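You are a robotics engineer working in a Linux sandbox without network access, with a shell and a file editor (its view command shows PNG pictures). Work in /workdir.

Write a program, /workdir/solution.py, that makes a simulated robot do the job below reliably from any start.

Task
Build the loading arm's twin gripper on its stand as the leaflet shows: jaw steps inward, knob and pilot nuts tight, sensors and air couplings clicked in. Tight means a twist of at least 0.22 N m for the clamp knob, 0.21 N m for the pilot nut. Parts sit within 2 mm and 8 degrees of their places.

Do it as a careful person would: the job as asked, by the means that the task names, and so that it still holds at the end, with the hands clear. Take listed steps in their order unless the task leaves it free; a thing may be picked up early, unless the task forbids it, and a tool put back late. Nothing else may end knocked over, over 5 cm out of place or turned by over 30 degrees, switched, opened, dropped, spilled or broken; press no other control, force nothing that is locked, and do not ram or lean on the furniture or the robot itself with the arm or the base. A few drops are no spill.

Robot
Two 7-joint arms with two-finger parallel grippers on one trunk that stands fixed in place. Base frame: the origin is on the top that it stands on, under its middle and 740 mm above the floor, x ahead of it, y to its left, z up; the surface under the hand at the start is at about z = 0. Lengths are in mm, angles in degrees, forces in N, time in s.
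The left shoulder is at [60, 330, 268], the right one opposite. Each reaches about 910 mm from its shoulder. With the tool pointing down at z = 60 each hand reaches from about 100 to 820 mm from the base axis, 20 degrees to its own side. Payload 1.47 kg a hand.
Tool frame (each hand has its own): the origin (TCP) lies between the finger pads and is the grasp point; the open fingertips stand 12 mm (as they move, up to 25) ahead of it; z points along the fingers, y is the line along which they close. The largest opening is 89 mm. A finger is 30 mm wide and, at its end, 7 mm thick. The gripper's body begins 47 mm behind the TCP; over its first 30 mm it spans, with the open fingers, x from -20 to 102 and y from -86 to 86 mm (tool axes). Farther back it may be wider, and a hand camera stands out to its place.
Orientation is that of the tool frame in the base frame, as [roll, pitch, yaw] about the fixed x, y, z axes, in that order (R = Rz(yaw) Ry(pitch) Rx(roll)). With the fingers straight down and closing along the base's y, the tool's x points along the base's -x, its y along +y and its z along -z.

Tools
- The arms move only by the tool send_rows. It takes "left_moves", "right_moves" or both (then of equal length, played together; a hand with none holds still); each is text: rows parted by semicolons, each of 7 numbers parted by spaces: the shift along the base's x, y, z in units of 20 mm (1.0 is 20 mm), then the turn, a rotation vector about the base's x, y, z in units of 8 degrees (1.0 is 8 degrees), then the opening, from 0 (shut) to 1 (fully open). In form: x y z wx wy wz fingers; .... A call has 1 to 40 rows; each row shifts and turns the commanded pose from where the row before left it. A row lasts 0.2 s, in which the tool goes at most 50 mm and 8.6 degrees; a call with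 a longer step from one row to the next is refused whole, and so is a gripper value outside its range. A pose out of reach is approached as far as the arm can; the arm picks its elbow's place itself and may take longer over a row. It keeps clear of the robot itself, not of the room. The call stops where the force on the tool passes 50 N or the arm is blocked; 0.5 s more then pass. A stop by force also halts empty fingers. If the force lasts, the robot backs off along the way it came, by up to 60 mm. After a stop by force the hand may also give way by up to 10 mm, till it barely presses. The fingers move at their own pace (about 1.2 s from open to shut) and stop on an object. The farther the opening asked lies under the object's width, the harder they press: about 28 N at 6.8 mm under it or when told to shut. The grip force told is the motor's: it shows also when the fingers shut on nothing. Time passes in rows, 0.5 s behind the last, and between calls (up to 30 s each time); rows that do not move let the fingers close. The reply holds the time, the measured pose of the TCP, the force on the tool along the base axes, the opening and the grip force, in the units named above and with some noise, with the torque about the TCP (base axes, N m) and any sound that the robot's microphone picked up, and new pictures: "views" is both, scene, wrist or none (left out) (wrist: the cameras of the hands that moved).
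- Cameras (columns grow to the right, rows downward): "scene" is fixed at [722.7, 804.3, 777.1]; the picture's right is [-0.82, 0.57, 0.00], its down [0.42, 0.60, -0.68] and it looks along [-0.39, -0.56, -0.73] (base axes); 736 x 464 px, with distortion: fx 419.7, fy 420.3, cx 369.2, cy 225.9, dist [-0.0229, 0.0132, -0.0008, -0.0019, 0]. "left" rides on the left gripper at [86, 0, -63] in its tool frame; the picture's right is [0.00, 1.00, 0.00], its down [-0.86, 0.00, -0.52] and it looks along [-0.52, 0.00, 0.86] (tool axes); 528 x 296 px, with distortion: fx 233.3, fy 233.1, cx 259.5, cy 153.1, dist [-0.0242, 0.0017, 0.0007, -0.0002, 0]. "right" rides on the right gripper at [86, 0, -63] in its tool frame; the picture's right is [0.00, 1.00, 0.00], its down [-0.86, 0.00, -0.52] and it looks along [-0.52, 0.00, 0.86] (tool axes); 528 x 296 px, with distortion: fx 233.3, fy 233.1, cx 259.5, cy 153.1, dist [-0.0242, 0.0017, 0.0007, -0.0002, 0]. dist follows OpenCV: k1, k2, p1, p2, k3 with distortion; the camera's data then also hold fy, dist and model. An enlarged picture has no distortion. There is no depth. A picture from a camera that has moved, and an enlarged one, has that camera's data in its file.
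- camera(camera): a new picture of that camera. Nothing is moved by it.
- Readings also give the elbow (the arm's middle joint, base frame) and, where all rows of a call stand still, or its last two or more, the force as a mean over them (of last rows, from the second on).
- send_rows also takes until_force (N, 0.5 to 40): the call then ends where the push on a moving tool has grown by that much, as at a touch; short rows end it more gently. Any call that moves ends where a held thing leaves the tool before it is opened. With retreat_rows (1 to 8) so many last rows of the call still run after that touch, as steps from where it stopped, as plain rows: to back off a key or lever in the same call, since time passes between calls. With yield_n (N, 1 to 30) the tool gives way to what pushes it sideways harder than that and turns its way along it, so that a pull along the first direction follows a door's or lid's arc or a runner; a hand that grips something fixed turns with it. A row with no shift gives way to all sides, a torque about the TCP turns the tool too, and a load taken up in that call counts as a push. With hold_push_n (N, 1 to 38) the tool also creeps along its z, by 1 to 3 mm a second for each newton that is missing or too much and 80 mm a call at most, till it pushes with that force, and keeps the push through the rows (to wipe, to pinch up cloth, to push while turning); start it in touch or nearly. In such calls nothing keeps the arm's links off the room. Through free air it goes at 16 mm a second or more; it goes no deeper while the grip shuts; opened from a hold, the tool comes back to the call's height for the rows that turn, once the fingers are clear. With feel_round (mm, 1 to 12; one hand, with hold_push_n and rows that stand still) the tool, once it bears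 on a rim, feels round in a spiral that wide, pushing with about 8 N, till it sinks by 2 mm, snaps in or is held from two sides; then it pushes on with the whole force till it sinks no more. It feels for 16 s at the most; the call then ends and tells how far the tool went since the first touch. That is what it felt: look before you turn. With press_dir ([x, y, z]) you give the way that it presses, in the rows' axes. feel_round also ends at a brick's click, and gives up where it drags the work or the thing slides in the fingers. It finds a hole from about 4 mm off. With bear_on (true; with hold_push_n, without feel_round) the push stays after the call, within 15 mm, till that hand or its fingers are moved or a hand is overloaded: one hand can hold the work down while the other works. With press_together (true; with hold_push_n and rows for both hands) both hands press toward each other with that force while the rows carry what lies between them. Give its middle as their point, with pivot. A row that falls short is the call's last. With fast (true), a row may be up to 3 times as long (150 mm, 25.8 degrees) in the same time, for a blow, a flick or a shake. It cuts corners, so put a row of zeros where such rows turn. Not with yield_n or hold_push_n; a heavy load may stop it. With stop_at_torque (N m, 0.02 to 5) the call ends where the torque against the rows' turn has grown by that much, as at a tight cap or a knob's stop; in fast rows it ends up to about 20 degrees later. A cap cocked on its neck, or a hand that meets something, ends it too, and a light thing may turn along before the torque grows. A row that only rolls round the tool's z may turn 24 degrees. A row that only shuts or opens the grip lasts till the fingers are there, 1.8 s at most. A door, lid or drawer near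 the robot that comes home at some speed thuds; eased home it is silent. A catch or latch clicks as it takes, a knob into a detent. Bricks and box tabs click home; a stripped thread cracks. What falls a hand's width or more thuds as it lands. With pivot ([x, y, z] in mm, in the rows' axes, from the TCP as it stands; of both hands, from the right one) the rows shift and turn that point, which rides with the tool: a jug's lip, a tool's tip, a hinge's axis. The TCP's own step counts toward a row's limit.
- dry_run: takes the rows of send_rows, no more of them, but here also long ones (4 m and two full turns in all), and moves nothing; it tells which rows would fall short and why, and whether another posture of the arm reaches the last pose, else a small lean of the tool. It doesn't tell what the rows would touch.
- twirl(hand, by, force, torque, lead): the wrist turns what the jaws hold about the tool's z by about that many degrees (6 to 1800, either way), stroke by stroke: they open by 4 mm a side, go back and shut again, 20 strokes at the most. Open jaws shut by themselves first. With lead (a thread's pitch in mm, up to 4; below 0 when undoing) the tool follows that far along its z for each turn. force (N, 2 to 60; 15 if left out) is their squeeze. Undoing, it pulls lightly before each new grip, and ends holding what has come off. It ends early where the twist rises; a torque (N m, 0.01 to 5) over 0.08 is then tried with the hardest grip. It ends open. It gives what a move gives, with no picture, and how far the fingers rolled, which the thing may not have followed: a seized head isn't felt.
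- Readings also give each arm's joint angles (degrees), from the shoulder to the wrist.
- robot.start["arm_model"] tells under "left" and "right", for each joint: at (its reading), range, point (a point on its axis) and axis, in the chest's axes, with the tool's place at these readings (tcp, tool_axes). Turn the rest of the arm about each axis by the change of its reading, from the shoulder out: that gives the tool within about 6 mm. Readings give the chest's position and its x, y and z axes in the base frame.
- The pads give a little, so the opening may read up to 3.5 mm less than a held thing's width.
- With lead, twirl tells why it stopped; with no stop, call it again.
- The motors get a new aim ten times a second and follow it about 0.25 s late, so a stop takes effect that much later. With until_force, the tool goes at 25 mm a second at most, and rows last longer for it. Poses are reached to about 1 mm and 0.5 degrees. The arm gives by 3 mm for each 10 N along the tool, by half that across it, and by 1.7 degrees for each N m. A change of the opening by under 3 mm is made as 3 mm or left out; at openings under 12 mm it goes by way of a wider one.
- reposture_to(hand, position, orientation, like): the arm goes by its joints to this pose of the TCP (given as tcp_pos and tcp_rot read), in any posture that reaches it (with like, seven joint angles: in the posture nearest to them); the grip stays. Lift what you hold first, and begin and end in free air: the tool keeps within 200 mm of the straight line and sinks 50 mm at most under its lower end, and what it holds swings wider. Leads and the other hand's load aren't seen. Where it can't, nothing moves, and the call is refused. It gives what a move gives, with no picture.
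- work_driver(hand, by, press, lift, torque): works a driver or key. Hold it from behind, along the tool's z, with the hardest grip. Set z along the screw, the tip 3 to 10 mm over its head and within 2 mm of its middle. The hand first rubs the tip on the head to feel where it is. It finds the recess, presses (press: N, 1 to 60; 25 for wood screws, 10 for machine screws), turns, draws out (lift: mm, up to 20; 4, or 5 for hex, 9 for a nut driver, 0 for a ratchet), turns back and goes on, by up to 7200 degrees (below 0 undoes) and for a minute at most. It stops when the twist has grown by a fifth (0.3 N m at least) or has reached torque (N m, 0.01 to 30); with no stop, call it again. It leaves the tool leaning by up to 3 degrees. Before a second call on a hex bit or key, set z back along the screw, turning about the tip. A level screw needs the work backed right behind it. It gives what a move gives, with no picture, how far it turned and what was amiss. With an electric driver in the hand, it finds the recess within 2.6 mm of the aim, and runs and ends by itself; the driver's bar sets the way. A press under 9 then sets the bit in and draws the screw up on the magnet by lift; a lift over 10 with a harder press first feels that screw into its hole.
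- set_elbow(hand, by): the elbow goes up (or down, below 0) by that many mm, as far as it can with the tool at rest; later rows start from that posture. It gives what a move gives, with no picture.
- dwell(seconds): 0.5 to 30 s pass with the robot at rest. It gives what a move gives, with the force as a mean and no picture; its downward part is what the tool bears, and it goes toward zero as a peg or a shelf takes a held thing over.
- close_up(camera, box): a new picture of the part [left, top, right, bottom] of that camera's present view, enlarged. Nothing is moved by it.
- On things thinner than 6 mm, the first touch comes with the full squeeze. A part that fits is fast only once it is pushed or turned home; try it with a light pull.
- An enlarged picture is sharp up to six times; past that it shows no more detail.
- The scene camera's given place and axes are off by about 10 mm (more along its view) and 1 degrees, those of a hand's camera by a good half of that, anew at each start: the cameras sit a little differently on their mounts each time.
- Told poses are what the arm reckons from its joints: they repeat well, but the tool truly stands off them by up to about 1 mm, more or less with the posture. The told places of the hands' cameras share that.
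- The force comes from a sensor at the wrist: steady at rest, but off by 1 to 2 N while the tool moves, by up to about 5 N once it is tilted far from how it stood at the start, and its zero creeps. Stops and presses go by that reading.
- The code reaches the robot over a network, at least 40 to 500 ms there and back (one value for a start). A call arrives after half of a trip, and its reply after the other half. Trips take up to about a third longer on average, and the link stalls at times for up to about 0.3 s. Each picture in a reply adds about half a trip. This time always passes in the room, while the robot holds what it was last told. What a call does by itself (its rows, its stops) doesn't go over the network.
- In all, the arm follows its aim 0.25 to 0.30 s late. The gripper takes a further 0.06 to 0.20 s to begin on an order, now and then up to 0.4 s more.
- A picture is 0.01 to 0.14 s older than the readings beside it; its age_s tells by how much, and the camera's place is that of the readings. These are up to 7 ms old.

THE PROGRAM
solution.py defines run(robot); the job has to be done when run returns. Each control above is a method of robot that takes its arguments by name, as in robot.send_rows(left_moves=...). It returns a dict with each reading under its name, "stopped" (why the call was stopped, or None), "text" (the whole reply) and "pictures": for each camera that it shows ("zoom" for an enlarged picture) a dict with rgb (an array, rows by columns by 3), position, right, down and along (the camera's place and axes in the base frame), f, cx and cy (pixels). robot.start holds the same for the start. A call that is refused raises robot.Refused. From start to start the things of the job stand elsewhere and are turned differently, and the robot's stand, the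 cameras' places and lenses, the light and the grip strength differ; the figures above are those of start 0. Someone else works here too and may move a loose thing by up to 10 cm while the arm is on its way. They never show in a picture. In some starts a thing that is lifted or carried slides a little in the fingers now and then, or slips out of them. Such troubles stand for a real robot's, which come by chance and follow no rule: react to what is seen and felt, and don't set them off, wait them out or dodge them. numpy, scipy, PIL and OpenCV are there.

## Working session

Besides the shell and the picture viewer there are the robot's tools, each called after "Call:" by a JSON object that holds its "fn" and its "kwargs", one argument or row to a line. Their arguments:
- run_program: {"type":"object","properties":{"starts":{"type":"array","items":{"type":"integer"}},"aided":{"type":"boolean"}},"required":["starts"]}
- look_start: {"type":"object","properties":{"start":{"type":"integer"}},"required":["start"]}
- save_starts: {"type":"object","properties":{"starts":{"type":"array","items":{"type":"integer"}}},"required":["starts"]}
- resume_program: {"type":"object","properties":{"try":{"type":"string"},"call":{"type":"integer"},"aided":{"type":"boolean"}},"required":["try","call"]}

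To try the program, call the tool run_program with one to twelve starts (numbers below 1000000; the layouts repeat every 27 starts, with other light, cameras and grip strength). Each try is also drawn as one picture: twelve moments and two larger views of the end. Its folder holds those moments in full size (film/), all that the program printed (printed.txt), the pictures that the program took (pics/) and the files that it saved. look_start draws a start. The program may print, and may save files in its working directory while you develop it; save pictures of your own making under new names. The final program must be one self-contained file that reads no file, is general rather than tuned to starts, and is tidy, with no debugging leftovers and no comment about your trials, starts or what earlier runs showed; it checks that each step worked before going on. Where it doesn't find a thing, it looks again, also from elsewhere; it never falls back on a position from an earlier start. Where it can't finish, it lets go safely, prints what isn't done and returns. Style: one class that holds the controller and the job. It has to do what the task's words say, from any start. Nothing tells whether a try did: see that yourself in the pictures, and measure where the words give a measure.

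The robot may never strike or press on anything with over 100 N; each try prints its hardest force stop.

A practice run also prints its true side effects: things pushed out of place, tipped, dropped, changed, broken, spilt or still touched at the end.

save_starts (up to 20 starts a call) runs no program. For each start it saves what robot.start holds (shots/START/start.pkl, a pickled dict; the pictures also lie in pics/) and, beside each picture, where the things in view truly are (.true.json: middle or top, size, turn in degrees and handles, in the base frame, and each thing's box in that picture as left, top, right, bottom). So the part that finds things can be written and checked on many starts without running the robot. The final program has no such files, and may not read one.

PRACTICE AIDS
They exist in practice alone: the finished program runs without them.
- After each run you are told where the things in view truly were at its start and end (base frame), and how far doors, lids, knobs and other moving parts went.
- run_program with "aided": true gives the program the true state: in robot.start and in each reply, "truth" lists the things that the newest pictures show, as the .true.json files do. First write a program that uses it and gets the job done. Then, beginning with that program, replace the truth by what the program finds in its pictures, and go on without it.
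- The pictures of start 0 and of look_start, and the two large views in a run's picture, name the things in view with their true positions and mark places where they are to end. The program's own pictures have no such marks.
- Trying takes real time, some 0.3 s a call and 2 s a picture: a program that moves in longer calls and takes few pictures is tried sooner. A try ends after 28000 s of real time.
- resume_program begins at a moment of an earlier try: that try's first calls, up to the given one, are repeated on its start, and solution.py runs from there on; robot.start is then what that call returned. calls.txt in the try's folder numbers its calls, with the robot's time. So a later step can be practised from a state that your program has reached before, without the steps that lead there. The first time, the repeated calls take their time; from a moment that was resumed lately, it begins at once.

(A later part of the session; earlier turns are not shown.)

```bash
cd /workdir && cat src/e_detect.py
```

```text
# ---------------------------------------------------------------- finding things

EDGE_TURNS = 8
BORDER = 150
MAIN_COLOUR = {'knob': 'black', 'body': 'grey', 'piston': 'yellow', 'jaw': 'black', 'cover': 'red', 'nut': 'grey',
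               'coupling': 'yellow', 'sensor': 'yellow'}


def ramp(value, low, high):
    return np.clip((value - low) / (high - low), 0, 1)


def blurred(image, sigma):
    return cv2.GaussianBlur(image, (0, 0), sigma)


def colours_in(image, likely):
    """How much each pixel differs from the bench, and how well it suits each of the colours."""
    red, green, blue = np.log(image + 6).transpose(2, 0, 1)
    tone = np.dstack([(red + green + blue) / 3, blurred(red - green, 0.8), blurred(green - blue, 0.8)])
    plain = (np.abs(tone[..., 1] - 0.05) < 0.15) & (np.abs(tone[..., 2] - 0.1) < 0.2)
    sample = tone[plain & likely] if (plain & likely).sum() > 300 else tone.reshape(-1, 3)
    bench = np.median(sample[sample[:, 0] > np.percentile(sample[:, 0], 75) - 0.4], axis=0)
    small, local = tone[::3, ::3] - bench, np.zeros(3, np.float32)
    for limits, sigma in (((0.5, 0.04, 0.045), 9), ((0.2, 0.025, 0.03), 5), ((0.12, 0.02, 0.025), 4)):
        bare = np.float32(np.exp(-(((small - local) / limits) ** 4).sum(2, keepdims=True)))
        local = np.float32((blurred(small * bare, sigma) + 0.01 * local) / (blurred(bare, sigma)[..., None] + 0.01))
    light, warm, sand = (tone - bench - cv2.resize(local, tone.shape[1::-1])).transpose(2, 0, 1)
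    odd = np.maximum.reduce([ramp(-light, 0.18, 0.42), ramp(light, 0.08, 0.2), ramp(-warm - sand, 0.025, 0.065),
                             ramp(np.hypot(warm, sand), 0.08, 0.16)])
    hues = {'yellow': ramp(sand, 0.2, 0.5) * ramp(sand - warm, 0.1, 0.3),
            'red': ramp(warm, 0.2, 0.5) * ramp(warm - sand, 0.1, 0.3),
            'blue': ramp(-warm - sand, 0.35, 0.6) * ramp(-sand, 0.12, 0.3),
            'green': ramp(-warm, 0.1, 0.22) * ramp(sand - warm, 0.05, 0.2),
            'wood': ramp(np.minimum(warm, sand), 0.08, 0.18) * ramp(np.abs(sand - warm), 0.3, 0.2)}
    dull = odd * (1 - np.maximum.reduce(list(hues.values())))
    hues.update(black=dull * ramp(-light, 0.25, 0.75), grey=dull * ramp(light, -1.25, -0.7),
                white=dull * ramp(light, -0.45, -0.05))
    return odd, hues


def edge_maps(image, grain):
    """How clear an edge each pixel shows, for each direction of the edge's normal."""
    dx, dy = (cv2.Sobel(image, -1, *order, ksize=1) for order in ((1, 0), (0, 1)))
    xx, yy, xy = (dx * dx).sum(2), (dy * dy).sum(2), (dx * dy).sum(2)
    contrast = (xx + yy) / (0.1 * image.mean(2) + 2 * grain) ** 2
    angle = np.arange(EDGE_TURNS)[:, None, None] * 2 * np.pi / EDGE_TURNS
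    agreement = (np.cos(angle) * (xx - yy) + np.sin(angle) * 2 * xy) / (xx + yy + 1e-6)
    return contrast / (contrast + 1) * np.maximum(agreement, 0) ** 2


def with_colours(view, point=None, boxes=NOTHING):
    """A copy of a view at about a pixel per mm at a point, or at the bench, with maps of its colours."""
    if point is None:
        point = on_plane(view, np.array(view['image'].shape[1::-1]) / 2, 0)
    shrink = min(1.0, 1.3 * np.linalg.norm(point - view['pose'][:3, 3]) / view['f'])
    image = cv2.resize(view['image'], None, fx=shrink, fy=shrink, interpolation=cv2.INTER_AREA)
    view = dict(view, image=image, f=view['f'] * shrink, centre=(view['centre'] + 0.5) * shrink - 0.5, full=view)
    grid = np.dstack(np.meshgrid(*(np.arange(4, size, 8) for size in image.shape[1::-1])))
    likely = ~hidden_by(np.vstack([boxes, view['fingers']]), on_plane(view, grid.reshape(-1, 2), 0), view['pose'][:3, 3])
    likely = cv2.resize(np.uint8(likely.reshape(grid.shape[:2])), image.shape[1::-1]) > 0
    view['odd'], view['hues'] = colours_in(image, likely)
    return view


def with_evidence(view, point=None, boxes=NOTHING):
    """A view with its colours and with maps of what speaks for each colour and each direction of edge."""
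    view = with_colours(view, point, boxes)
    maps = [1.3 * view['hues'][colour] + 0.7 * view['odd'] - 1 for colour in COLOURS]
    maps = np.array([*maps, *(edge_maps(view['image'], view['grain']) - 0.3)], np.float16)
    return dict(view, maps=np.pad(maps, ((0, 0), (BORDER, BORDER), (BORDER, BORDER))))


def painted(view, solids, pose, stride=1):
    """The pixels that a model covers in a view, and the numbers of their colours."""
    to_camera = inverse(view['pose']) @ pose
    level = inverse(to_camera)[2, 3]
    solids = sorted((s for s in solids if s['colour']), key=lambda s: -abs(level - (s['low'][2] + s['high'][2]) / 2))
    clouds = [np.clip(pixels(view, place(to_camera @ s['pose'], s['corners'])), -900, 1500) / stride for s in solids]
    origin = np.floor(np.vstack(clouds).min(0))
    labels = np.zeros(np.int32(np.vstack(clouds).max(0) - origin + 2)[::-1] * 2, np.uint8)
    for solid, cloud in zip(solids, clouds):
        cv2.fillConvexPoly(labels, cv2.convexHull(np.int32((cloud - origin) * 16)),
                           COLOURS.index(solid['colour']) + 1, shift=3)
    y, x = np.nonzero(labels[::2, ::2])
    return np.int32(np.c_[x, y] + origin) * stride, labels[2 * y, 2 * x].astype(int) - 1


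def in_picture(view, spots, margin=0):
    return ((spots >= margin) & (spots < np.array(view['image'].shape[1::-1]) - margin)).all(-1)


def cover_of(view, solids, pose):
    """Which pixels of a view a model covers or touches."""
    mask = np.zeros(view['image'].shape[:2], np.uint8)
    spots = painted(view, solids, pose)[0]
    mask[tuple(spots[in_picture(view, spots)].T[::-1])] = 1
    return cv2.dilate(mask, np.ones((5, 5))) > 0


def edge_layers(view, to_camera, points, directions):
    """The numbers of the maps that hold the evidence for a model's edge points."""
    dx, dy = (pixels(view, place(to_camera, points + 0.1 * directions)) - pixels(view, place(to_camera, points))).T
    return len(COLOURS) + np.int32(np.round((np.arctan2(dy, dx) / np.pi + 0.5) * EDGE_TURNS)) % EDGE_TURNS


def best_shift(view, solids, pose, reach, with_edges, blockers=NOTHING):
    """The evidence for a model, in mm squared, and the shift in pixels at which it is greatest."""
    scale = view['f'] / np.linalg.norm(pose[:3, 3] - view['pose'][:3, 3])
    stride = 2 if len(solids) < 14 and solids[0]['high'][0] < 20 else 3
    spots, layers = painted(view, solids, pose, stride)
    weights = np.full(len(spots), (stride / scale) ** 2)
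    if with_edges:
        to_camera = inverse(view['pose']) @ pose
        points, directions = seen_edges(view, solids, pose, view['pose'], blockers)
        spots = np.vstack([spots, np.int32(np.round(pixels(view, place(to_camera, points))))])
        layers = np.r_[layers, edge_layers(view, to_camera, points, directions)]
        weights = np.r_[weights, np.full(len(points), 12.0)]
    keep = in_picture(view, spots, -20)
    steps = np.arange(0, min(reach * scale, BORDER - 22) + 1, 1 if with_edges else 2).astype(int)
    shifts = np.dstack(np.meshgrid(*[np.r_[-steps[:0:-1], steps]] * 2)).reshape(-1, 2)
    _, height, width = view['maps'].shape
    starts = (layers[keep] * height + spots[keep, 1] + BORDER) * width + spots[keep, 0] + BORDER
    evidence = np.concatenate([np.float32(weights[keep]) @ view['maps'].take(starts[:, None] + batch)
                               for batch in np.array_split(shifts @ [1, width], len(shifts) // 500 + 1)])
    return evidence.max(), shifts[evidence.argmax()]


def slid(view, kind, pose, reach, with_edges):
    """The greatest evidence for a thing that may lie up to reach from a pose, and its pose there."""
    evidence, shift = best_shift(view, MODELS[kind], pose, reach, with_edges, view['fingers'])
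    middle = place(pose, MIDDLES[kind])
    moved = on_plane(view, pixels(view, place(inverse(view['pose']), middle)) + shift, middle[2])
    return evidence, pose_of(pose[:3, 3] + moved - middle, pose[:3, :3])


def shown_share(view, kind, pose, boxes):
    """How much of a thing's outline lies in the picture with nothing in front of it."""
    points = place(pose, MIDDLES[kind] + 0.85 * (CORNERS[kind][::3] - MIDDLES[kind]))
    local = place(inverse(view['pose']), points)
    shown = in_picture(view, pixels(view, local), 2) & (local[:, 2] > 20)
    return np.mean(shown & ~hidden_by(np.vstack([view['fingers'], boxes]), points, view['pose'][:3, 3]))


def colour_match(view, kind, pose):
    spots, layers = painted(view, MODELS[kind], pose)
    keep = in_picture(view, spots)
    total = view['maps'][layers[keep], spots[keep, 1] + BORDER, spots[keep, 0] + BORDER].sum(dtype=float)
    return total / max(keep.sum(), 1)


def examined(views, kind, pose, boxes, free=(3, 3, 0, 0, 0, 10)):
    """A loose part fitted to views from a pose near its own, with how well it suits."""
    pose, edges = fit_pose([view['full'] for view in views], MODELS[kind], pose, free, [2.5, 2, 1.5, 1.2, 1, 0.7], boxes)
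    evidence = np.mean([best_shift(view, MODELS[kind], pose, 0, True, view['fingers'])[0] for view in views])
    return dict(thing_at(kind, pose), edges=edges, shown=shown_share(views[0], kind, pose, boxes),
                colour=np.mean([colour_match(view, kind, pose) for view in views]),
                evidence=evidence * edges ** 0.5 * (1 if lies_as_usual(kind, pose) else 0.85),
                range=np.linalg.norm(pose[:3, 3] - views[0]['pose'][:3, 3]))


def convincing(thing, expected=False):
    """Whether a fit shows a real part; where one is expected, it may be as pale as the bench."""
    colour = thing['colour'] + 0.4 * expected
    return thing['edges'] > 0.33 and colour > 0.3 and thing['edges'] + colour / 2 > 0.7


def part_at(view, pixel, kinds, boxes, level=0.0):
    """The loose part that explains the picture round a pixel best, or None."""
    spot = np.r_[on_plane(view, pixel, level + 12)[:2], level]
    rough = []
    for kind in kinds:
        reach = 30 if kind == 'body' else 16
        tries = [(*slid(view, kind, rested(kind, rotation, spot), reach, False), kind) for rotation in attitudes(kind)]
        tries.sort(key=lambda entry: -entry[0])
        rough += tries[:8] + [entry for entry in tries[8:] if lies_as_usual(kind, entry[1])][:8]
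    most = max(entry[0] for entry in rough)
    closer = [(*slid(view, kind, pose, 5, True), kind) for evidence, pose, kind in rough if evidence > 0.3 * most]
    closer.sort(key=lambda entry: -entry[0] * (1 if lies_as_usual(entry[2], entry[1]) else 0.85))
    found = [examined([view], kind, pose, boxes) for _, pose, kind in closer[:5]]
    found = [thing for thing in found if convincing(thing) and not overlaps(thing, boxes)]
    return max(found, key=lambda thing: thing['evidence'], default=None)


def overlaps(thing, boxes):
    return (distances(boxes, place(thing['pose'], filling(thing['kind']))) < 0).any(0).mean() > 0.15


def accounted_for(view, marks, boxes, on_bench):
    """Which of the marked pixels show the fingers, bounding shapes or something off the bench."""
    y, x = np.nonzero(marks[::3, ::3] > 0.2)
    points = on_plane(view, 3 * np.c_[x, y], 1)
    covered = np.zeros(marks[::3, ::3].shape, bool)
    covered[y, x] = hidden_by(grown(np.vstack([boxes, view['fingers']]), 2.5), points, view['pose'][:3, 3])
    covered[y, x] |= ~on_bench(points)
    return np.kron(covered, np.ones((3, 3), bool))[:marks.shape[0], :marks.shape[1]]


def kinds_at(view, pixel, scale):
    """The kinds of part that the colours round a pixel leave possible."""
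    x, y = np.int32(pixel)
    reach = int(14 * scale)
    area = {colour: hue[max(y - reach, 0):y + reach, max(x - reach, 0):x + reach].sum() / scale ** 2
            for colour, hue in view['hues'].items()}
    needs = {'cover': area['red'] > 120, 'piston': area['yellow'] > 120, 'sensor': area['yellow'] > 50,
             'coupling': area['yellow'] > 15 and area['white'] + area['blue'] > 10,
             'jaw': area['black'] > 70, 'knob': area['black'] > 250,
             'nut': area['grey'] > 150, 'body': area['grey'] > 300}
    return [kind for kind, possible in needs.items() if possible]


def parts_in(view, sought, boxes, known, on_bench):
    """The loose parts of the kinds sought that lie on the bench in a view, besides those that are known."""
    eye, hues = view['pose'][:3, 3], view['hues']
    left = np.float32(view['odd'] * (1 - np.maximum.reduce([hues['blue'], hues['green'], hues['wood']])))
    scale = view['f'] / np.linalg.norm(on_plane(view, np.array(left.shape[::-1]) / 2, 10) - eye)
    found = []
    for thing in known:
        left[cover_of(view, MODELS[thing['kind']], thing['pose'])] = 0
    left[accounted_for(view, left, boxes, on_bench)] = 0
    surround = blurred(np.float32(view['odd']), 30 * scale)
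    for _ in range(24):
        bulk = blurred(left, 4 * scale) * (surround < 0.85)
        y, x = np.unravel_index(bulk.argmax(), bulk.shape)
        if bulk[y, x] < 0.42:
            break
        others = np.vstack([boxes] + [thing['boxes'] for thing in known + found])
        kinds = [kind for kind in kinds_at(view, (x, y), scale) if kind in sought]
        thing = part_at(view, (x, y), kinds, others) if kinds else None
        if thing:
            found.append(thing)
            left[cover_of(view, MODELS[thing['kind']], thing['pose'])] = 0
        cv2.circle(left, (int(x), int(y)), int((6 if thing else 14) * scale), 0, -1)
    return found


def without(view, kind, boxes, on_bench):
    """A copy of a view in which known shapes of a like colour speak neither for nor against a kind of part."""
    colour = MAIN_COLOUR[kind]
    alike = [colour, 'black', {'black': 'grey', 'grey': 'white'}.get(colour, colour)]
    known = accounted_for(view, view['hues'][colour], boxes[np.isin(boxes[:, 16], list(map(COLOURS.index, alike)))],
                          on_bench)
    maps = view['maps'].copy()
    maps[COLOURS.index(colour), np.pad(known, BORDER)] = 0
    return dict(view, maps=maps, strange=np.float32(view['hues'][colour] * ~known))


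def shows(view, points, boxes):
    local = place(inverse(view['pose']), points)
    shown = in_picture(view, pixels(view, local), 6) & (local[:, 2] > 20)
    shown[shown] = ~hidden_by(np.vstack([boxes, view['fingers']]), points[shown], view['pose'][:3, 3])
    return shown


def strange_points(views, boxes):
    """Points just over the bench or a thing on it where views agree on an unexplained patch, the likeliest first."""
    bulks, points = [blurred(view['strange'], 4) for view in views], [np.zeros((0, 3))]
    for view, bulk in zip(views, bulks):
        y, x = np.nonzero((bulk == cv2.dilate(bulk, np.ones((15, 15)))) & (bulk > 0.2))
        rays = on_plane(view, np.c_[x, y][np.argsort(-bulk[y, x])[:40]], np.arange(8, 115, 5)[:, None, None])
        rays = rays.reshape(-1, 3)
        room = np.minimum(distances(boxes, rays).min(0), rays[:, 2])
        points.append(rays[(room > 0) & (room < 16) & shows(view, rays, boxes)])
    points = np.vstack(points)
    total, count = np.zeros(len(points)), np.full(len(points), 0.5)
    for view, bulk in zip(views, bulks):
        shown = shows(view, points, boxes)
        total[shown] += bulk[tuple(np.int32(pixels(view, place(inverse(view['pose']), points[shown]))).T[::-1])]
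        count += shown
    score = total / count
    while score.max(initial=0) > 0.15:
        best = points[score.argmax()]
        score[np.linalg.norm(points - best, axis=1) < 25] = 0
        yield best


def part_round(views, kind, point, boxes):
    """The part that lies round a point, flat on the bench or in any other way, from several views; or None."""
    by_eye = {tuple(view['pose'][:3, 3] // 20): view for view in views if shows(view, point[None], boxes)[0]}
    views = sorted(by_eye.values(), key=lambda view: np.linalg.norm(view['pose'][:3, 3] - point))[:3]

    def centred(pose, reach, with_edges):
        middle, slopes, misses, total = place(pose, MIDDLES[kind]), [0.1 * np.eye(3)], [np.zeros(3)], 0
        for view in views:
            evidence, shift = best_shift(view, MODELS[kind], pose, reach, with_edges, view['fingers'])
            local = place(inverse(view['pose']), middle)
            slopes.append(np.c_[np.eye(2), -local[:2] / local[2]] @ view['pose'][:3, :3].T)
            misses.append(shift * local[2] / view['f'])
            total += evidence
        return total, frame(*np.linalg.lstsq(np.vstack(slopes), np.concatenate(misses), rcond=None)[0]) @ pose

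    def best(poses, count, reach, with_edges):
        found = sorted((centred(pose, reach, with_edges) for pose in poses), key=lambda entry: -entry[0])
        return [pose for _, pose in found[:count]]

    def about(point, rotations):
        return [pose_of(point - rotation @ MIDDLES[kind], rotation) for rotation in rotations]

    if not views:
        return None
    point = place(best(about(point, attitudes(kind)[::5]), 1, 14, False)[0], MIDDLES[kind])
    found = [examined(views, kind, rested(kind, pose[:3, :3], place(pose, MIDDLES[kind]) * [1, 1, 0]), boxes)
             for pose in best(best(about(point, attitudes(kind)), 30, 7, False), 5, 3, True)]
    for pose in best(best(about(point, all_attitudes(kind)), 60, 7, False), 6, 3, True):
        for _ in range(2):
            thing = examined(views, kind, pose, boxes, (3, 3, 3, 10, 10, 10))
            pose = thing['pose']
        if place(pose, CORNERS[kind])[:, 2].min() > -3:
            found.append(dict(thing, evidence=0.85 * thing['evidence']))
    return max((thing for thing in found if convincing(thing) and not overlaps(thing, boxes)),
               key=lambda thing: thing['evidence'], default=None)


def rough_poses(views, kind, colour, boxes=NOTHING, least=0.3):
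    """The places where a big thing's footprint covers much of its colour in plan, the best first."""
    cell, solids = 5.0, [solid for solid in MODELS[kind] if solid['colour'] == colour]
    x, y = np.meshgrid(np.arange(-100, 1000, cell), np.arange(-800, 800, cell), indexing='ij')
    plan = np.stack([x, y, np.full(x.shape, solids[0]['high'][2])], -1)
    total, count = np.zeros(x.shape, np.float32), np.zeros(x.shape, np.float32)
    for view in (with_colours(view, boxes=boxes) for view in views):
        local = place(inverse(view['pose']), plan)
        spots = np.float32(pixels(view, local))
        hue = cv2.remap(np.float32(view['hues'][colour]), spots[..., 0], spots[..., 1], cv2.INTER_LINEAR)
        shown = in_picture(view, spots) & (local[..., 2] > 20)
        marked = shown & (hue > 0.2)
        shown[marked] = ~hidden_by(np.vstack([boxes, view['fingers']]), plan[marked], view['pose'][:3, 3])
        total, count = total + hue * shown, count + shown
    steps, yaws = np.arange(-38, 39) * cell, np.arange(-180, 0, 3.0)
    patch = np.stack([*np.meshgrid(steps, steps, indexing='ij'), np.full((77, 77), 3.0)], -1).reshape(-1, 3)
    scores = []
    for yaw in yaws:
        away = distances(bounds(solids, frame(yaw=yaw)), patch).min(0).reshape(77, 77)
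        mask = np.float32((away <= 0) - 0.6 * ((away > 4) & (away < 24))) / (away <= 0).sum()
        scores.append(cv2.filter2D(total / np.maximum(count, 1), -1, np.float32(mask), borderType=cv2.BORDER_CONSTANT))
    scores, poses = np.array(scores), []
    while len(poses) < 3 and scores.max() > least:
        k, i, j = np.unravel_index(scores.argmax(), scores.shape)
        poses.append(frame(x[i, j], y[i, j], yaw=yaws[k]))
        scores[:, np.hypot(x - x[i, j], y - y[i, j]) < 120] = 0
    return poses


def big_thing(views, kind, poses, reach, boxes=NOTHING):
    """A big thing fitted to the views that show most of it, from the best of some rough poses; or None."""
    shares = [shown_share(view, kind, poses[0], boxes) for view in views]
    views = [with_evidence(views[i], poses[0][:3, 3], boxes) for i in np.argsort(shares)[::-1][:3] if shares[i] > 0.45]
    if not views:
        return None
    free = [4, 4, 4, 8, 8, 3] if kind == 'bar' else [4, 4, 0, 0, 0, 3]
    found = []
    for _, pose in sorted((slid(views[0], kind, pose, reach, True) for pose in poses), key=lambda e: -e[0])[:3]:
        pose, edges = fit_pose([view['full'] for view in views], MODELS[kind], pose, free,
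                               [4, 3, 3, 2, 2, 1.5, 1, 1], boxes)
        evidence = sum(best_shift(view, MODELS[kind], pose, 0, True, view['fingers'])[0] for view in views)
        found.append(dict(thing_at(kind, pose), edges=edges, evidence=evidence))
    best = max(found, key=lambda thing: thing['evidence'])
    return best if best['edges'] > 0.3 and best['evidence'] > 0 else None


def lies_about(kind, pose):
    """The poses to try for a big thing whose footprint is roughly known."""
    lies = [(12, 0), (0, 0), (9.5, 18), (9.5, -18)] if kind == 'bar' else [(0, 0)]
    return [pose @ frame(yaw=flip + turned) @ frame(z=height, roll=roll)
            for flip in (0, 180) for turned in (0, -2.5, 2.5) for height, roll in lies]


def leaflet_in(view, stand):
    """The leaflet's pose: where, behind the stand, its outline and its frames lie on most edges of a view."""
    points, directions = edge_points(LEAFLET, np.array([0, -500, 600.0]), 20)
    shifts = np.arange(-130, 131, 3.0)[:, None] * [1, 0, 0]
    maps, best = np.array([blurred(np.float32(layer), 1.0) for layer in view['maps']]), (-np.inf, None)
    to_camera = inverse(view['pose']) @ stand
    for yaw, back in itertools.product(np.arange(-21, 21.1, 1.5), range(150, 301, 3)):
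        pose = frame(y=back, yaw=yaw)
        layers = edge_layers(view, to_camera @ pose, points, directions)
        spots = pixels(view, place(to_camera, place(pose, points) + shifts[:, None]))
        x, y = np.clip(np.int32(spots + BORDER + 0.5), 0, np.array(maps.shape[:0:-1]) - 1).transpose(2, 0, 1)
        evidence = np.maximum(maps[layers, y, x], 0).mean(1)
        if evidence.max() > best[0]:
            best = evidence.max(), stand @ frame(*shifts[evidence.argmax()]) @ pose
    return best[1]


def in_sight(tool, points, farthest, boxes):
    """Which points a hand's camera sees well from a pose: over the fingers, near enough and from above."""
    camera = tool @ CAMERA_MOUNT
    local = place(inverse(camera), points)
    (across, down), ranges = (local[:, :2] / np.maximum(local[:, 2:], 1)).T, np.linalg.norm(local, axis=1)
    seen = (np.abs(across) < 1.02) & (down > -0.56) & (down < 0.1) & (ranges < min(farthest, camera[2, 3] / 0.6))
    seen[seen] = ~hidden_by(boxes, points[seen], camera[:3, 3])
    return seen


def rough_mount(view):
    """The place of a hand's camera on the tool, from where the open fingers show in its picture."""
    view, best = with_evidence(view, view['tool'][:3, 3]), (-np.inf, None)
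    for depth in range(-21, 22, 3):
        mount = CAMERA_MOUNT @ frame(z=depth)
        evidence, shift = best_shift(dict(view, pose=view['tool'] @ mount), finger_solids(view['opening']),
                                     view['tool'], 24, True)
        if evidence > best[0]:
            best = evidence, mount @ frame(*(-shift * inverse(mount)[2, 3] / view['f']))
    return best[1]


def calibrated(mount, finger_views, stand_views, stand):
    """A camera's mount and the stand's pose fitted together, and the share of edges found."""
    def camera(view, change):
        return view['tool'] @ mount @ nudged(frame(), change[:6])

    sights = [(view, finger_solids(view['opening']), NOTHING, lambda c, view=view: (view['tool'], camera(view, c)))
              for view in finger_views]
    sights += [(view, MODELS['stand'], view['fingers'], lambda c, view=view: (nudged(stand, c[6:]), camera(view, c)))
               for view in stand_views]
    change, shares = fit_edges(sights, [4, 4, 4, 0.6, 0.6, 0.6, 5, 5, 0.4, 0, 0, 2], [3, 2.5, 2, 1.5, 1.5, 1, 1, 0.7])
    return mount @ nudged(frame(), change[:6]), nudged(stand, change[6:]), np.median(shares)
```

```bash
cd /workdir && cat src/d_vision.py; cat dev/hook.py; cat mk.sh build.py; cat dev/plan_sim.py dev/ps2.py dev/fake.py
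```

```text
# ---------------------------------------------------------------- seeing

def pixels(view, points):
    """Where points, given in the camera's frame, show in its picture."""
    depth = np.maximum(points[..., 2:], 1.0)
    return view['centre'] + view['f'] * points[..., :2] / depth


def camera_pose(picture):
    axes = np.c_[picture['right'], picture['down'], picture['along']]
    return pose_of(picture['position'], Rotation.from_matrix(axes).as_matrix())


def view_of(picture, pose, fingers):
    """A picture made ready for matching, with its camera's pose and the shapes in front of it."""
    raw = picture['rgb'].astype(np.float32)
    image = cv2.GaussianBlur(raw, (0, 0), 0.9)
    return dict(image=image, grain=1.0 + np.median(np.abs(raw - image)), f=picture['f'],
                centre=np.array([picture['cx'], picture['cy']]), pose=pose, fingers=fingers)


def on_plane(view, spots, height):
    """The points at a height over the bench that pixels show."""
    flat = (np.asarray(spots) - view['centre']) / view['f']
    rays = flat @ view['pose'][:3, :2].T + view['pose'][:3, 2]
    return view['pose'][:3, 3] + rays * (height - view['pose'][2, 3]) / np.minimum(rays[..., 2:], -1e-3)


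def nearest_edges(view, spots, normals, reach):
    """For each spot the way along its normal to the likeliest edge, and how clear that edge is."""
    steps = np.arange(-reach - 1, reach + 1.01, 0.5)
    grid = (spots[:, None] + steps[:, None] * normals[:, None]).astype(np.float32)
    profile = cv2.remap(view['image'], grid[..., 0], grid[..., 1], cv2.INTER_LINEAR,
                        borderMode=cv2.BORDER_REPLICATE)
    slope = np.linalg.norm(profile[:, 2:] - profile[:, :-2], axis=2)
    before, peak, after, steps = slope[:, :-2], slope[:, 1:-1], slope[:, 2:], steps[2:-2]
    contrast = (peak / (0.05 * profile[:, 2:-2].mean(2) + view['grain'])) ** 2
    clarity = np.where((peak >= before) & (peak > after), contrast / (contrast + 1), 0)
    best = np.arange(len(spots)), np.argmax(clarity * np.exp(-1.5 * (steps / reach) ** 2), 1)
    bend = np.minimum(before[best] - 2 * peak[best] + after[best], -1e-6)
    return steps[best[1]] + np.clip(0.25 * (before[best] - after[best]) / bend, -0.5, 0.5), clarity[best]


def seen_edges(view, solids, pose, camera, blockers):
    """The edge points of a model that show in a view, with their directions, in the model's frame."""
    to_camera = inverse(camera) @ pose
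    size = max(np.max(s['high'] - s['low']) for s in solids)
    spacing = np.clip(4 * np.linalg.norm(to_camera[:3, 3]) / view['f'], max(1.0, size / 120), 3.0)
    points, directions = edge_points(solids, inverse(to_camera)[:3, 3], spacing)
    local = place(to_camera, points)
    spots = pixels(view, local)
    keep = (local[:, 2] > 20) & (spots > 3).all(1) & (spots < np.array(view['image'].shape[1::-1]) - 4).all(1)
    keep &= np.abs((unit(local) * (directions @ to_camera[:3, :3].T)).sum(1)) < 0.97
    keep[keep] = ~hidden_by(blockers, place(pose, points[keep]), camera[:3, 3])
    return points[keep], directions[keep]


def level_edges(view, solids, pose, blockers):
    """How many mm of a model's edges are found that run across a picture, and so tell its height."""
    points, directions = seen_edges(view, solids, pose, view['pose'], blockers)
    if len(points) < 12:
        return 0.0
    to_camera = inverse(view['pose']) @ pose
    spots, scale = pixels(view, place(to_camera, points)), view['f'] / np.median(place(to_camera, points)[:, 2])
    steps = 10 * (pixels(view, place(to_camera, points + 0.1 * directions)) - spots) / scale
    miss, clarity = nearest_edges(view, spots, unit(steps)[:, ::-1] * [-1, 1], max(2.0, 0.7 * scale))
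    found = clarity * np.exp(-(miss / max(1.3, 0.4 * scale)) ** 2)
    return (found - 0.1) @ (steps[:, 0] * unit(steps)[:, 0])


def fit_edges(sights, spread, reaches):
    """Finds the unknowns that lay models' edges on the pictures' edges.

    A sight is (view, solids, blockers, poses), where poses(unknowns) gives the model's and the
    camera's pose. The unknowns start at zero and are expected within spread; reaches lists, round
    by round, how far from the model an edge is sought. Returns the unknowns and, for each sight,
    the share of its edge points that lie on a clear edge.
    """
    spread = np.asarray(spread, float)
    free, unknowns = np.flatnonzero(spread > 0), np.zeros(len(spread))
    edges, shares = {}, np.zeros(len(sights))
    for round_, reach in enumerate(reaches):
        slopes, misses = [np.diag(3 / spread[free])], [-3 * unknowns[free] / spread[free]]
        for i, (view, solids, blockers, poses) in enumerate(sights):
            pose, camera = poses(unknowns)
            if round_ % 4 == 0:
                edges[i] = seen_edges(view, solids, pose, camera, blockers)
            points, directions = edges[i]
            if len(points) < 12:
                shares[i] = 0
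                continue
            local = place(inverse(camera) @ pose, points)
            spots = pixels(view, local)
            tangents = unit(pixels(view, place(inverse(camera) @ pose, points + 0.1 * directions)) - spots)
            normals = tangents[:, ::-1] * [-1, 1]
            scale = view['f'] / np.median(local[:, 2])
            window = max(2.0, reach * scale)
            miss, clarity = nearest_edges(view, spots, normals, window)
            weight = np.sqrt(clarity / (1 + (miss / (0.35 * window)) ** 2))
            slope = np.empty((len(points), len(free)))
            for column, j in enumerate(free):
                pose, camera = poses(unknowns + 0.01 * (np.arange(len(spread)) == j))
                moved = pixels(view, place(inverse(camera) @ pose, points))
                slope[:, column] = ((moved - spots) * normals).sum(1) / 0.01
            slopes.append(slope * weight[:, None])
            misses.append(miss * weight)
            shares[i] = np.mean(clarity * np.exp(-(miss / max(1.3, 0.4 * scale)) ** 2))
        if len(free):
            unknowns[free] += np.linalg.lstsq(np.vstack(slopes), np.concatenate(misses), rcond=None)[0]
    return unknowns, shares


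def fit_pose(views, solids, pose, spread, reaches, blockers=None):
    """A model's pose fitted to views, and the share of its edges that are found."""
    sights = [(view, solids, view['fingers'] if blockers is None else np.vstack([view['fingers'], blockers]),
               lambda change, view=view: (nudged(pose, change), view['pose'])) for view in views]
    change, shares = fit_edges(sights, spread, reaches)
    return nudged(pose, change), shares.mean()


import pickle, time, os, traceback
RESUME=None
STOP=99
SUB=None
TRUE_PRINT=print
class Dev(GripperBuilder):
    n=0;k=0
    def log(s,*a):
        with open('log.txt','a') as f: TRUE_PRINT('%d %.0f'%(s.n,s.readings['t']),*a,file=f)
    def call(s,control,**a):
        r=GripperBuilder.call(s,control,**a);s.n+=1;h=s.hand
        if control=='close_up': s.pic=r['pictures']['zoom'];return r
        if control=='camera': return r
        if control=='dry_run':
            if 'short' in r['text']: s.log(' . dry',r['text'][:170])
            return r
        extra=[l for l in r['text'].split('\n') if not l.startswith(('left_','right_','t:','chest')) and 'joints allow' not in l]
        extra=[l.replace('the force on the tool changed by as much as was asked; the commanded pose now lies on the row\'s line, as far along as the tool got','force').replace('hand out of reach, approached as far as the arm can','OOR') for l in extra]
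        o={k:v for k,v in a.items() if k not in('views','left_moves','right_moves','hand','press_dir','position','orientation','like')}
        mv=a.get(h+'_moves','')
        s.log(' .',control[:5],mv.count(';')+1,o or '',np.round(r[h+'_tcp_pos'],1),'F',r[h+'_contact_force'],'w',r[h+'_width'],'J3 %d J7 %d'%tuple(r[h+'_joint angles'][i] for i in(2,6)),[e for e in extra if not e.startswith('stops so far')] or '')
        return r
    def look(s,*a,**k):
        v=GripperBuilder.look(s,*a,**k);v['n']=s.n;s.last=v
        p=s.pic;pickle.dump(dict(pic=dict(rgb=None,png=cv2.imencode('.png',p['rgb'])[1],f=p['f'],cx=p['cx'],cy=p['cy']),tool=v['tool'],opening=v['opening'],hand=s.hand,mount=s.mounts.get(s.hand,CAMERA_MOUNT),stand=s.stand,leaflet=s.leaflet,built=len(s.built),held=s.held,things=[dict(t) for t in s.things]),open('w%04d.pkl'%s.n,'wb'))
        return v
    def rel(s,t): return '%s%s y%d t%d e%.2f c%.2f'%(t['kind'],place(inverse(s.stand),t['pose'][:3,3]).round().astype(int),heading((inverse(s.stand)@t['pose'])[:,0]),tilt(t['pose']),t.get('edges',0),t.get('colour',0))
    def calibrate(s):
        GripperBuilder.calibrate(s);s.log('CAL',s.hand,(inverse(CAMERA_MOUNT)@s.mounts[s.hand])[:3,3].round(1),s.stand[:3,3].round(1),heading(s.stand[:,0]).round(2))
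    def search(s,p,*a):
        GripperBuilder.search(s,p,*a);s.log('SEARCH',s.hand,len(p),{k:len(s.known(k)) for k in MODELS if s.known(k)})
        if len(p)>300: s.log('   ','; '.join(s.rel(t) for t in s.things))
    def inspect(s,t):
        r=GripperBuilder.inspect(s,t);s.log('INSPECT',s.rel(t),'->',s.rel(r) if r else None);return r
    def grasp(s,p):
        s.log('GRASP',p['hand'],p['thing']['kind'],'move' if p['goal'] is not None else 'direct','cost %d lean %d open %d'%(p['cost'],180-tilt(p['take']['tool']),p['take']['opening']),p['take']['tool'][:3,3].round(1))
        GripperBuilder.grasp(s,p)
    def travel(s,g,*a,**k):
        r=GripperBuilder.travel(s,g,*a,**k)
        if not r: s.log('NOWAY',g[0][:3,3].round())
        return r
    def see_held(s,v):
        p=s.held['pose'];r=GripperBuilder.see_held(s,v);q=s.held['pose'];pv=frame(z=fingertip(s.width())-6);d=inverse(pv)@q@inverse(p)@pv
        sh=fit_pose([v],MODELS[s.held['kind']],v['tool']@q,[0]*6,[.7])[1]
        s.log('HELD','SLID %s'%r if r.any() else '',d[:3,3].round(1),turn_vector(d[:3,:3]).round(1),'%.2f'%sh);return r
    def find_leaflet(s):
        GripperBuilder.find_leaflet(s);r=inverse(s.bench)@s.leaflet;s.log('LEAFLET',r[:2,3].round(),round(heading(r[:,0]),1))
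    def see_stand(s,*a):
        r=GripperBuilder.see_stand(s,*a);s.log('STAND',(r[:3,3]-s.stand[:3,3]).round(2),round(gap(r,s.stand)[1],2));return r
    def line_up(s,*a):
        r=GripperBuilder.line_up(s,*a);s.log('SEAT',r['tool'][:3,3].round(1),'lean %d'%(180-tilt(r['tool'])));return r
    def seen_height(s,*a):
        r=GripperBuilder.seen_height(s,*a);s.log('CHECK',a[0],r);return r
    def fit(s,kind,seat):
        s.log('STEP',len(s.built),kind,'real %d cpu %d'%(time.time()-T0,time.process_time()))
        pickle.dump({k:v for k,v in s.__dict__.items() if k not in('robot','readings','pic','last')},open('state%d.pk'%s.n,'wb'))
        if len(s.built)>=STOP: s.bench=None;raise KeyError
        GripperBuilder.fit(s,kind,seat)
    def prepare(s):
        if RESUME: s.__dict__.update(pickle.load(open(RESUME,'rb')));s.aim={h:s.aim[h] if gap(s.aim[h],s.tool(h))[0]<3 else s.tool(h) for h in HANDS}
        else: GripperBuilder.prepare(s)
        if SUB: STEPS[:]=[STEPS[i] for i in SUB[s.main]]
def print(*a):
    B.log('PRINT',*a);TRUE_PRINT(B.n,*a)
def run(robot):
    global B,T0
    T0=time.time();np.set_printoptions(precision=2,suppress=True,linewidth=250,legacy='1.25')
    if 'pictures' not in robot.start: robot.start['pictures']={}
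    B=Dev(robot)
    try: B.run()
    except KeyError:
        if len(B.built)<STOP: TRUE_PRINT(traceback.format_exc()[-900:])
    except Exception: TRUE_PRINT(traceback.format_exc()[-900:])
    import resource;TRUE_PRINT('built',len(B.built),'t',B.readings['t'],'real',round(time.time()-T0),'MB',resource.getrusage(resource.RUSAGE_SELF).ru_maxrss//1024)
#!/bin/bash
# mk.sh [STOP] [RESUME]
cd /workdir; sed -e "s#^STOP=99#STOP=${1:-99}#" -e "s#^RESUME=None#RESUME=${2:+'$2' or }None#" dev/hook.py > /tmp/hook.py; ./py build.py /tmp/hook.py; cp solution.py /tmp/sol.py; ./py build.py; cp /tmp/sol.py solution.py
import sys,glob
src=''.join(open(f).read() for f in sorted(glob.glob('/workdir/src/*.py')))
for f in sys.argv[1:]: src+='\n\n'+open(f).read()
open('/workdir/solution.py','w').write(src)
open('/workdir/lib.py','w').write(src)
compile(src,'solution.py','exec')
# kinematic run of the whole job with truth in place of vision
from vw import *
from fake import Fake
import lib,sys,time
class F(Fake):
    def send_rows(s,**k):
        r=Fake.send_rows(s,**k);h=s.b.hand
        if s.r[h+'_width']<1: s.r[h+'_width']=s.w
        s.r['stopped']=None;s.r['text']='snap';return dict(s.r)
    def set_elbow(s,hand,by): return s.put(hand)
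    def dry_run(s,**k): return dict(text='',stopped=None)
    def twirl(s,hand,**k): s.T[hand]=raised(s.T[hand],-ENTRY[s.kind]+5);s.r[hand+'_width']=s.w+14;return dict(s.put(hand),**{'stopped':'torque asked','fingers rolled':2300})
class B(GripperBuilder):
    def calibrate(s): s.mounts[s.hand]=CAMERA_MOUNT
    def look(s,*a,**k): return dict(tool=s.tool())
    def search(s,p,*a):
        if len(p)>300 and s.built: raise SystemError
    def find_leaflet(s):
        s.leaflet=s.true_leaflet
    def inspect(s,t): return t
    def see_held(s,v): return 0,0
    def lower(s,t,f): s.go(t);return True
    def see_stand(s,*a): return s.stand
    def seen_height(s,*a): return 0
    def grasp(s,p):
        k=p['thing']['kind'];s.robot.w=grips(k)[p['grip']]['width'];s.robot.kind=k
        lean=180-tilt(p['take']['tool'])
        s.log.append('%s%s%s:%d%s'%(k[:2],'' if p['hand']==s.main else '/S','' if p['goal'] is None else '*',p['cost'],'L%d'%lean if lean>1 else ''))
        GripperBuilder.grasp(s,p)
    def travel(s,g,*a,**k):
        r=GripperBuilder.travel(s,g,*a,**k)
        if not r: s.log.append('!')
        return r
def world(n):
    r=F(n);b=B(r);r.b=b;b.log=[];b.find_stand();T=truth(n);t=T[0][1]
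    yaw=min((-135,-45),key=lambda y:abs(y-heading(b.bench[:,0])))
    S=frame(*t['centre'][:2],yaw=yaw)@frame(0,-140)
    if gap(S,b.bench)[0]>30: S=frame(*b.bench[:2,3],yaw=yaw)
    if n in(0,1,4,8): S=pickle.load(open(f'runs/007_start{n}/cal2.pk','rb'))[1]
    Bp=frame(*t['centre'],yaw=t['yaw'],roll={4:-17,8:-20}.get(n,0))@frame(z=-43)
    L={6:(-20,250,-2),7:(-55,214,-5.5),9:(0,232,0),10:(60,242,0),11:(-88,200,-2),12:(-21,204,1),16:(-68,222,0)}.get(n,(0,245,0))
    b.leaflet=b.true_leaflet=S@frame(L[0],L[1],yaw=L[2])
    b.stand=b.bench=S;b.find_stand=lambda:None
    b.things=[thing_at('bar',Bp),thing_at('rack',S@frame(300,95.5)),thing_at('rest',S@frame(0,140))]
    for k,t in T[1:]: b.things.append(thing_at(k,rested(k,frame(0,0,0,*RESTING[k][0],t['yaw'])[:3,:3],[*t['centre'][:2],0])))
    rng=np.random.default_rng(n)
    for k,c in COUNTS.items():
        while len(b.known(k))<c:
            p=place(S,[rng.uniform(-450,550),rng.uniform(-270,350),0])
            if p[0]>50 and min(np.linalg.norm(p[:2]-s[:2]) for s in SHOULDERS.values())<760 and distances(np.vstack([b.fixtures()]+[t['boxes'] for t in b.things]),p[None]+[0,0,5]).min()>30:
                b.things.append(thing_at(k,rested(k,frame(0,0,0,*RESTING[k][0],rng.uniform(0,360))[:3,:3],p)))
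    return b
if __name__=='__main__':
  for n in map(int,sys.argv[1:]):
    b=world(n);t0=time.time()
    try: b.run()
    except (Setback,SystemError) as e: print('FAIL',e,STEPS[len(b.built)%20][0],[place(inverse(b.stand),t['pose'][:3,3]).round() for t in b.known(STEPS[len(b.built)%20][0])])
    print(n,b.main,'%.0fs cpu %.0fs sim'%(time.time()-t0,b.readings['t']),' '.join(b.log),flush=True)
# kinematic run of the whole job on surveyed worlds
from plan_sim import *
import os
def world2(n):
    run=[r for r in (f'014_start{n}',f'012_start{n}') if glob.glob(f'runs/{r}/state*.pk')][0]
    st=pickle.load(open(sorted(glob.glob(f'runs/{run}/state*.pk'),key=lambda f:int(f.split('state')[-1][:-3]))[0],'rb'))
    r=F(n);b=B(r);r.b=b;b.log=[]
    for k in('stand','bench','leaflet','main','side'): setattr(b,k,st[k])
    b.true_leaflet=b.leaflet;b.find_stand=lambda:None;b.things=list(st['things'])
    if not b.known('rest'): b.things.append(thing_at('rest',b.stand@frame(0,140)))
    for k in COUNTS:
        for t in b.known(k):
            if not lies_as_usual(k,t['pose']):
                s=b.surplus(k)>0;b.forget([t])
                if not s: b.things.append(thing_at(k,rested(k,frame(0,0,0,*RESTING[k][0])[:3,:3],place(t['pose'],MIDDLES[k])*[1,1,0])))
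        if b.surplus(k)<0: b.things.append(thing_at(k,rested(k,frame(0,0,0,*RESTING[k][0])[:3,:3],b.free_spots(b.main,k)[0])))
    return b
def go(b,n):
    t0=time.time()
    try: b.run()
    except (Setback,SystemError) as e: print('FAIL',e,STEPS[len(b.built)%20][0],[(place(inverse(b.stand),t['pose'][:3,3]).round(),t['pose'][:2,3].round()) for t in b.known(STEPS[len(b.built)%20][0])])
    print(n,b.main,'%.0fs cpu %.0fs sim'%(time.time()-t0,b.readings['t']),' '.join(b.log),flush=True)
    if len(b.built)<20: pickle.dump({k:v for k,v in b.__dict__.items() if k not in('robot','find_stand','start_pictures')},open(f'/tmp/fail{n}.pk','wb'))
def failed(n):
    r=F(int(str(n).split('_')[0]));b=B(r);r.b=b;b.__dict__.update(pickle.load(open(f'/tmp/fail{n}.pk','rb')));r.T={h:b.tool(h) for h in HANDS};r.r.update({k:v for k,v in b.readings.items() if k!='pictures'});return b
if __name__=='__main__':
    for n in map(int,sys.argv[1:]): go(world2(n),n)
# kinematic stand-in robot for checking code paths offline
import pickle,numpy as np,lib
from lib import *
class Fake:
    class Refused(Exception):pass
    def __init__(s,n):
        s.start=pickle.load(open(f'/workdir/shots/{n}/start.pkl','rb'));s.r={k:v for k,v in s.start.items() if k!='pictures'}
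        s.T={h:frame(*s.r[h+'_tcp_pos'],*s.r[h+'_tcp_rot']) for h in HANDS}
    def put(s,h):
        T=s.T[h];s.r[h+'_tcp_pos']=T[:3,3].round(1).tolist();s.r[h+'_tcp_rot']=Rotation.from_matrix(T[:3,:3]).as_euler('xyz',degrees=True).tolist()
        p=posture(h,T)
        if p: s.r[h+'_joint angles']=p[0].round().tolist();s.r[h+'_elbow']=p[1].tolist()
        return dict(s.r)
    def reposture_to(s,hand,position,orientation,like): s.T[hand]=frame(*position,*orientation);s.r['t']+=3;return s.put(hand)
    def send_rows(s,left_moves=None,right_moves=None,**k):
        h='left' if left_moves else 'right';R=(left_moves or right_moves).split(';');assert len(R)<=40
        for r in R:
            v=np.array(r.split(),float);assert np.linalg.norm(v[:3])<=2.5 and np.linalg.norm(v[3:6])*8<=8.6,v
            s.T[h]=nudged(s.T[h],v[:6]*[20,20,20,8,8,8]);s.r[h+'_width']=v[6]*89
        s.r['t']+=1+.2*len(R);return s.put(h)
    def close_up(s,camera,box): return dict(pictures=dict(zoom=s.start['pictures'][camera]))
```

```bash
cd /workdir && cat dev/h_thread.py; cat dev/t17.py; ./py dev/t17.py 2>&1 | tail -45; ls runs | tail -20; cat dev/lg.sh
```

```text
def run(robot):
    np.set_printoptions(precision=1,suppress=True,linewidth=200)
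    robot.start.setdefault('pictures',{})
    b=GripperBuilder(robot);b.hand='left';b.opening['left']=0
    T0=b.tool();seat=raised(T0,76.3-T0[2,3]);seat[:2,3]=[367.1,198.3]
    def tr():
        r=b.call('camera',camera='scene');return [(t['centre']) for t in r.get('truth',[]) if 'knob' in t['name']]
    st=lambda:(b.tool()[:3,3]-seat[:3,3],b.force(),b.width())
    b.go(raised(seat,21),8);b.follow([b.aim['left']]*2)
    for h in (15,13.5,12,10.5,9):
        ok=b.go(raised(seat,h),1.5,until_force=5);print('down',h,ok,*st())
        ok=b.go(raised(seat,20),1.5,until_force=4);print('   up',ok,*st())
        if not ok: break
    print(tr())
    ok=b.go(raised(seat,8),1.5,until_force=5);print('down',ok,*st(),tr())
    b.set_fingers(48);print('open',*st(),tr())
    r=b.twirl(360,torque=.3,lead=2.6);print(r.get('fingers rolled'),r['stopped'],*st(),tr())
    r=b.twirl(720,torque=.3,lead=2.6);print(r.get('fingers rolled'),r['stopped'],*st(),tr())
import re,glob,numpy as np
for f in sorted(glob.glob('runs/01[2-9]_start*/log.txt')+glob.glob('runs/02*_start*/log.txt')):
    L=open(f).read().split('\n');kind=None
    for i,l in enumerate(L):
        m=re.search(r'STEP \d+ (\w+)',l)
        if m: kind=m[1]
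        if ' SEAT ' in l and kind in('knob','nut'):
            V=lambda l:np.array(re.findall(r'\[([^\]]*)\]',l)[0].split(),float)
            seat=V(l);rest=[]
            for k in L[i+1:]:
                if 'STEP' in k: break
                rest.append(k)
            d=[k for k in rest if "until_force': 5" in k or "until_force': 4" in k];tw=[k for k in rest if 'twirl' in k]
            if not d or not tw: continue
            tot=sum(float(re.search(r'rolled: ([-\d.]+)',k)[1]) for k in tw)
            b=rest[rest.index(tw[0])-1]
            print(f[5:-8],kind,(V(d[0])-seat).round(1),'STOP' if 'stopped' in d[0] else '    ',(V(b)-seat).round(1),re.search(r'F (\[.*?\])',b)[1],'first',(V(tw[0])-seat)[2].round(1),'tot',tot,'end',(V(tw[-1])-seat)[2].round(1))
012_start0 knob [ 0.  -0.1 10.6]      [ 0.  -0.1 10.6] [-0.6, 0.4, -0.6] first 6.4 tot 2354.0 end 3.2
012_start0 nut [-0.1 -0.9  8.7]      [-0.1 -0.9  8.7] [-0.6, 0.1, -0.8] first 4.0 tot 2255.0 end -1.5
012_start0 nut [ 0.5  0.  12.8] STOP [ 0.5  0.  12.8] [-1.4, 0.6, 0.0] first 8.2 tot 2378.0 end 3.9
012_start2 knob [ 0.2  0.6 14.1] STOP [ 0.2  0.6 14.1] [0.0, 0.3, 0.1] first 11.3 tot 2363.0 end 9.2
012_start2 nut [-0.5  0.  11.5] STOP [-0.5  0.  11.5] [0.9, -0.3, -0.6] first 7.6 tot 2322.0 end 1.1
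012_start2 nut [-0.2  0.3  9. ]      [-0.2  0.3  9. ] [0.7, -0.5, -1.0] first 2.5 tot 2284.0 end -2.6
012_start5 knob [ 0.4 -0.4 15.3] STOP [ 0.4 -0.4 15.3] [-0.7, 0.5, 0.4] first 13.2 tot 2382.0 end 10.4
012_start5 nut [ 0.1  0.  12.9] STOP [ 0.1  0.  12.9] [-0.9, 1.2, 0.1] first 10.0 tot 2362.0 end 5.4
012_start7 knob [-0.1  0.  14.5] STOP [-0.1  0.  14.5] [0.0, -0.6, 0.1] first 10.5 tot 2369.0 end 6.8
012_start7 nut [-0.4 -0.6 12.4] STOP [-0.4 -0.6 12.4] [-1.7, -0.2, 0.2] first 8.6 tot 2372.0 end 4.8
012_start7 nut [-0.2 -0.1  8.9]      [-0.2 -0.1  8.9] [-1.6, -0.2, -1.0] first 4.1 tot 2231.0 end -0.6
015_start1 knob [ 0.6  0.2 15.1] STOP [ 0.9 -0.2 15.1] [-0.1, -0.3, -0.5] first 11.4 tot 2409.0 end -1.1
015_start1 nut [ 0.5  0.6 13.1] STOP [ 0.2  0.1 12.7] [-0.2, -0.4, -1.1] first 6.9 tot 2389.0 end -0.9
015_start1 nut [-0.2  0.1  9.7]      [ 0.3 -0.1  9.5] [0.0, -0.5, -1.0] first 4.3 tot 2379.0 end -0.1
015_start2 knob [-0.2 -0.1 14.3] STOP [ 0.2 -0.2 14.9] [-0.1, 0.2, 0.3] first 8.8 tot 2433.0 end -0.9
015_start27 knob [ 0.3  0.3 13.7] STOP [ 0.1  0.1 14.2] [0.0, -0.3, -0.5] first 8.8 tot 2416.0 end -1.9
015_start27 nut [-0.6  0.5  9.7]      [-0.6  0.   9.8] [0.2, -0.3, -0.7] first 3.5 tot 2451.0 end -3.0
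015_start27 nut [-0.1 -0.3  8.7]      [-0.1 -0.3  9.2] [-1.0, -3.2, -1.0] first 11.9 tot 250.0 end 10.6
015_start30 knob [ 0.2 -0.2 14.7] STOP [ 0.8 -0.1 14.5] [-0.1, 0.0, -0.4] first 9.7 tot 2456.0 end -0.8
015_start30 nut [-0.5 -0.5 11.6] STOP [ 0.1 -0.8 12.2] [-0.3, -0.1, -0.3] first 5.9 tot 2443.0 end -1.5
015_start30 nut [-0.5  0.5 11.1] STOP [-0.2  0.  11.9] [-0.5, -0.4, 0.8] first 5.3 tot 2379.0 end -0.9
015_start31 knob [ 0.2 -0.6 11.1]      [-0.1 -0.7 11.2] [0.3, -0.3, -0.1] first 6.4 tot 2416.0 end -1.0
015_start31 nut [-0.3 -0.6  9. ]      [-0.2 -0.5  9. ] [-0.1, -1.0, -1.2] first 4.2 tot 2334.0 end -1.0
015_start31 nut [ 0.1 -0.4  9.5]      [-0.3 -1.   8.8] [0.0, -1.8, -1.1] first 6.1 tot 2212.0 end -0.4
015_start32 knob [-0.4  0.3 13.7] STOP [ 0.5 -0.1 14.5] [-0.4, -0.4, 0.2] first 9.9 tot 2461.0 end -0.9
015_start32 nut [ 0.  -0.3 12.2] STOP [ 0.  -0.2 12.4] [-0.5, -1.4, -0.5] first 7.2 tot 2461.0 end -0.9
015_start34 knob [ 0.1  0.  15. ] STOP [ 0.2 -0.2 15. ] [0.1, 0.4, -0.5] first 10.3 tot 2457.0 end -0.2
015_start34 nut [ 0.  -0.3 13.1] STOP [-0.2 -0.2 13.1] [0.0, 0.4, -0.8] first 7.4 tot 2442.0 end -0.3
015_start34 nut [-0.8  0.1  7.7] STOP [0.  0.3 7.7] [0.5, 1.4, -0.2] first 2.9 tot 2179.0 end -0.8
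015_start36 knob [-0.5 -0.1 14.5] STOP [-0.4  0.2 14.3] [-0.7, -0.2, -0.3] first 9.9 tot 2417.0 end -0.9
015_start36 nut [-0.4  0.3 11.5] STOP [ 0.  -0.1 11.9] [-0.3, -0.2, -0.9] first 6.3 tot 2394.0 end -1.6
015_start36 nut [ 0.5 -0.6 12.5] STOP [ 0.3 -1.1 12.6] [0.0, 0.3, -1.5] first 7.3 tot 2443.0 end -1.2
015_start37 knob [ 0.   0.2 14.5] STOP [ 0.3 -0.5 15.1] [-0.1, -0.4, 0.1] first 12.2 tot 2416.0 end -1.4
015_start46 knob [ 0.1  0.4 14.5] STOP [ 0.1  0.4 14.5] [-2.1, -0.8, 0.8] first 9.3 tot 2458.0 end -2.8
014_start17
014_start18
014_start19
014_start3
014_start6
014_start9
015_start1
015_start2
015_start27
015_start30
015_start31
015_start32
015_start34
015_start36
015_start37
015_start38
015_start46
015_start8
016_start31
017_start31
#!/bin/bash
# lg.sh RUN from to [all]
awk -v a=$2 -v b=$3 '$1>=a && $1<=b' /workdir/runs/$1/log.txt | { if [ -z "$4" ]; then grep -v '^[0-9]* [0-9]*  \. ' ; else cat; fi; } | sed 's/send_ //; s/, / /g; s/  */ /g' | cut -c1-${W:-200}
```

```bash
cd /workdir && for r in runs/016* runs/017*; do echo == $r; cut -c1-230 $r/log.txt | tail -42; done
```

```text
== runs/016_start31
== runs/017_start31cut: runs/016_start31/log.txt: No such file or directory
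cut: runs/017_start31/log.txt: No such file or directory
```

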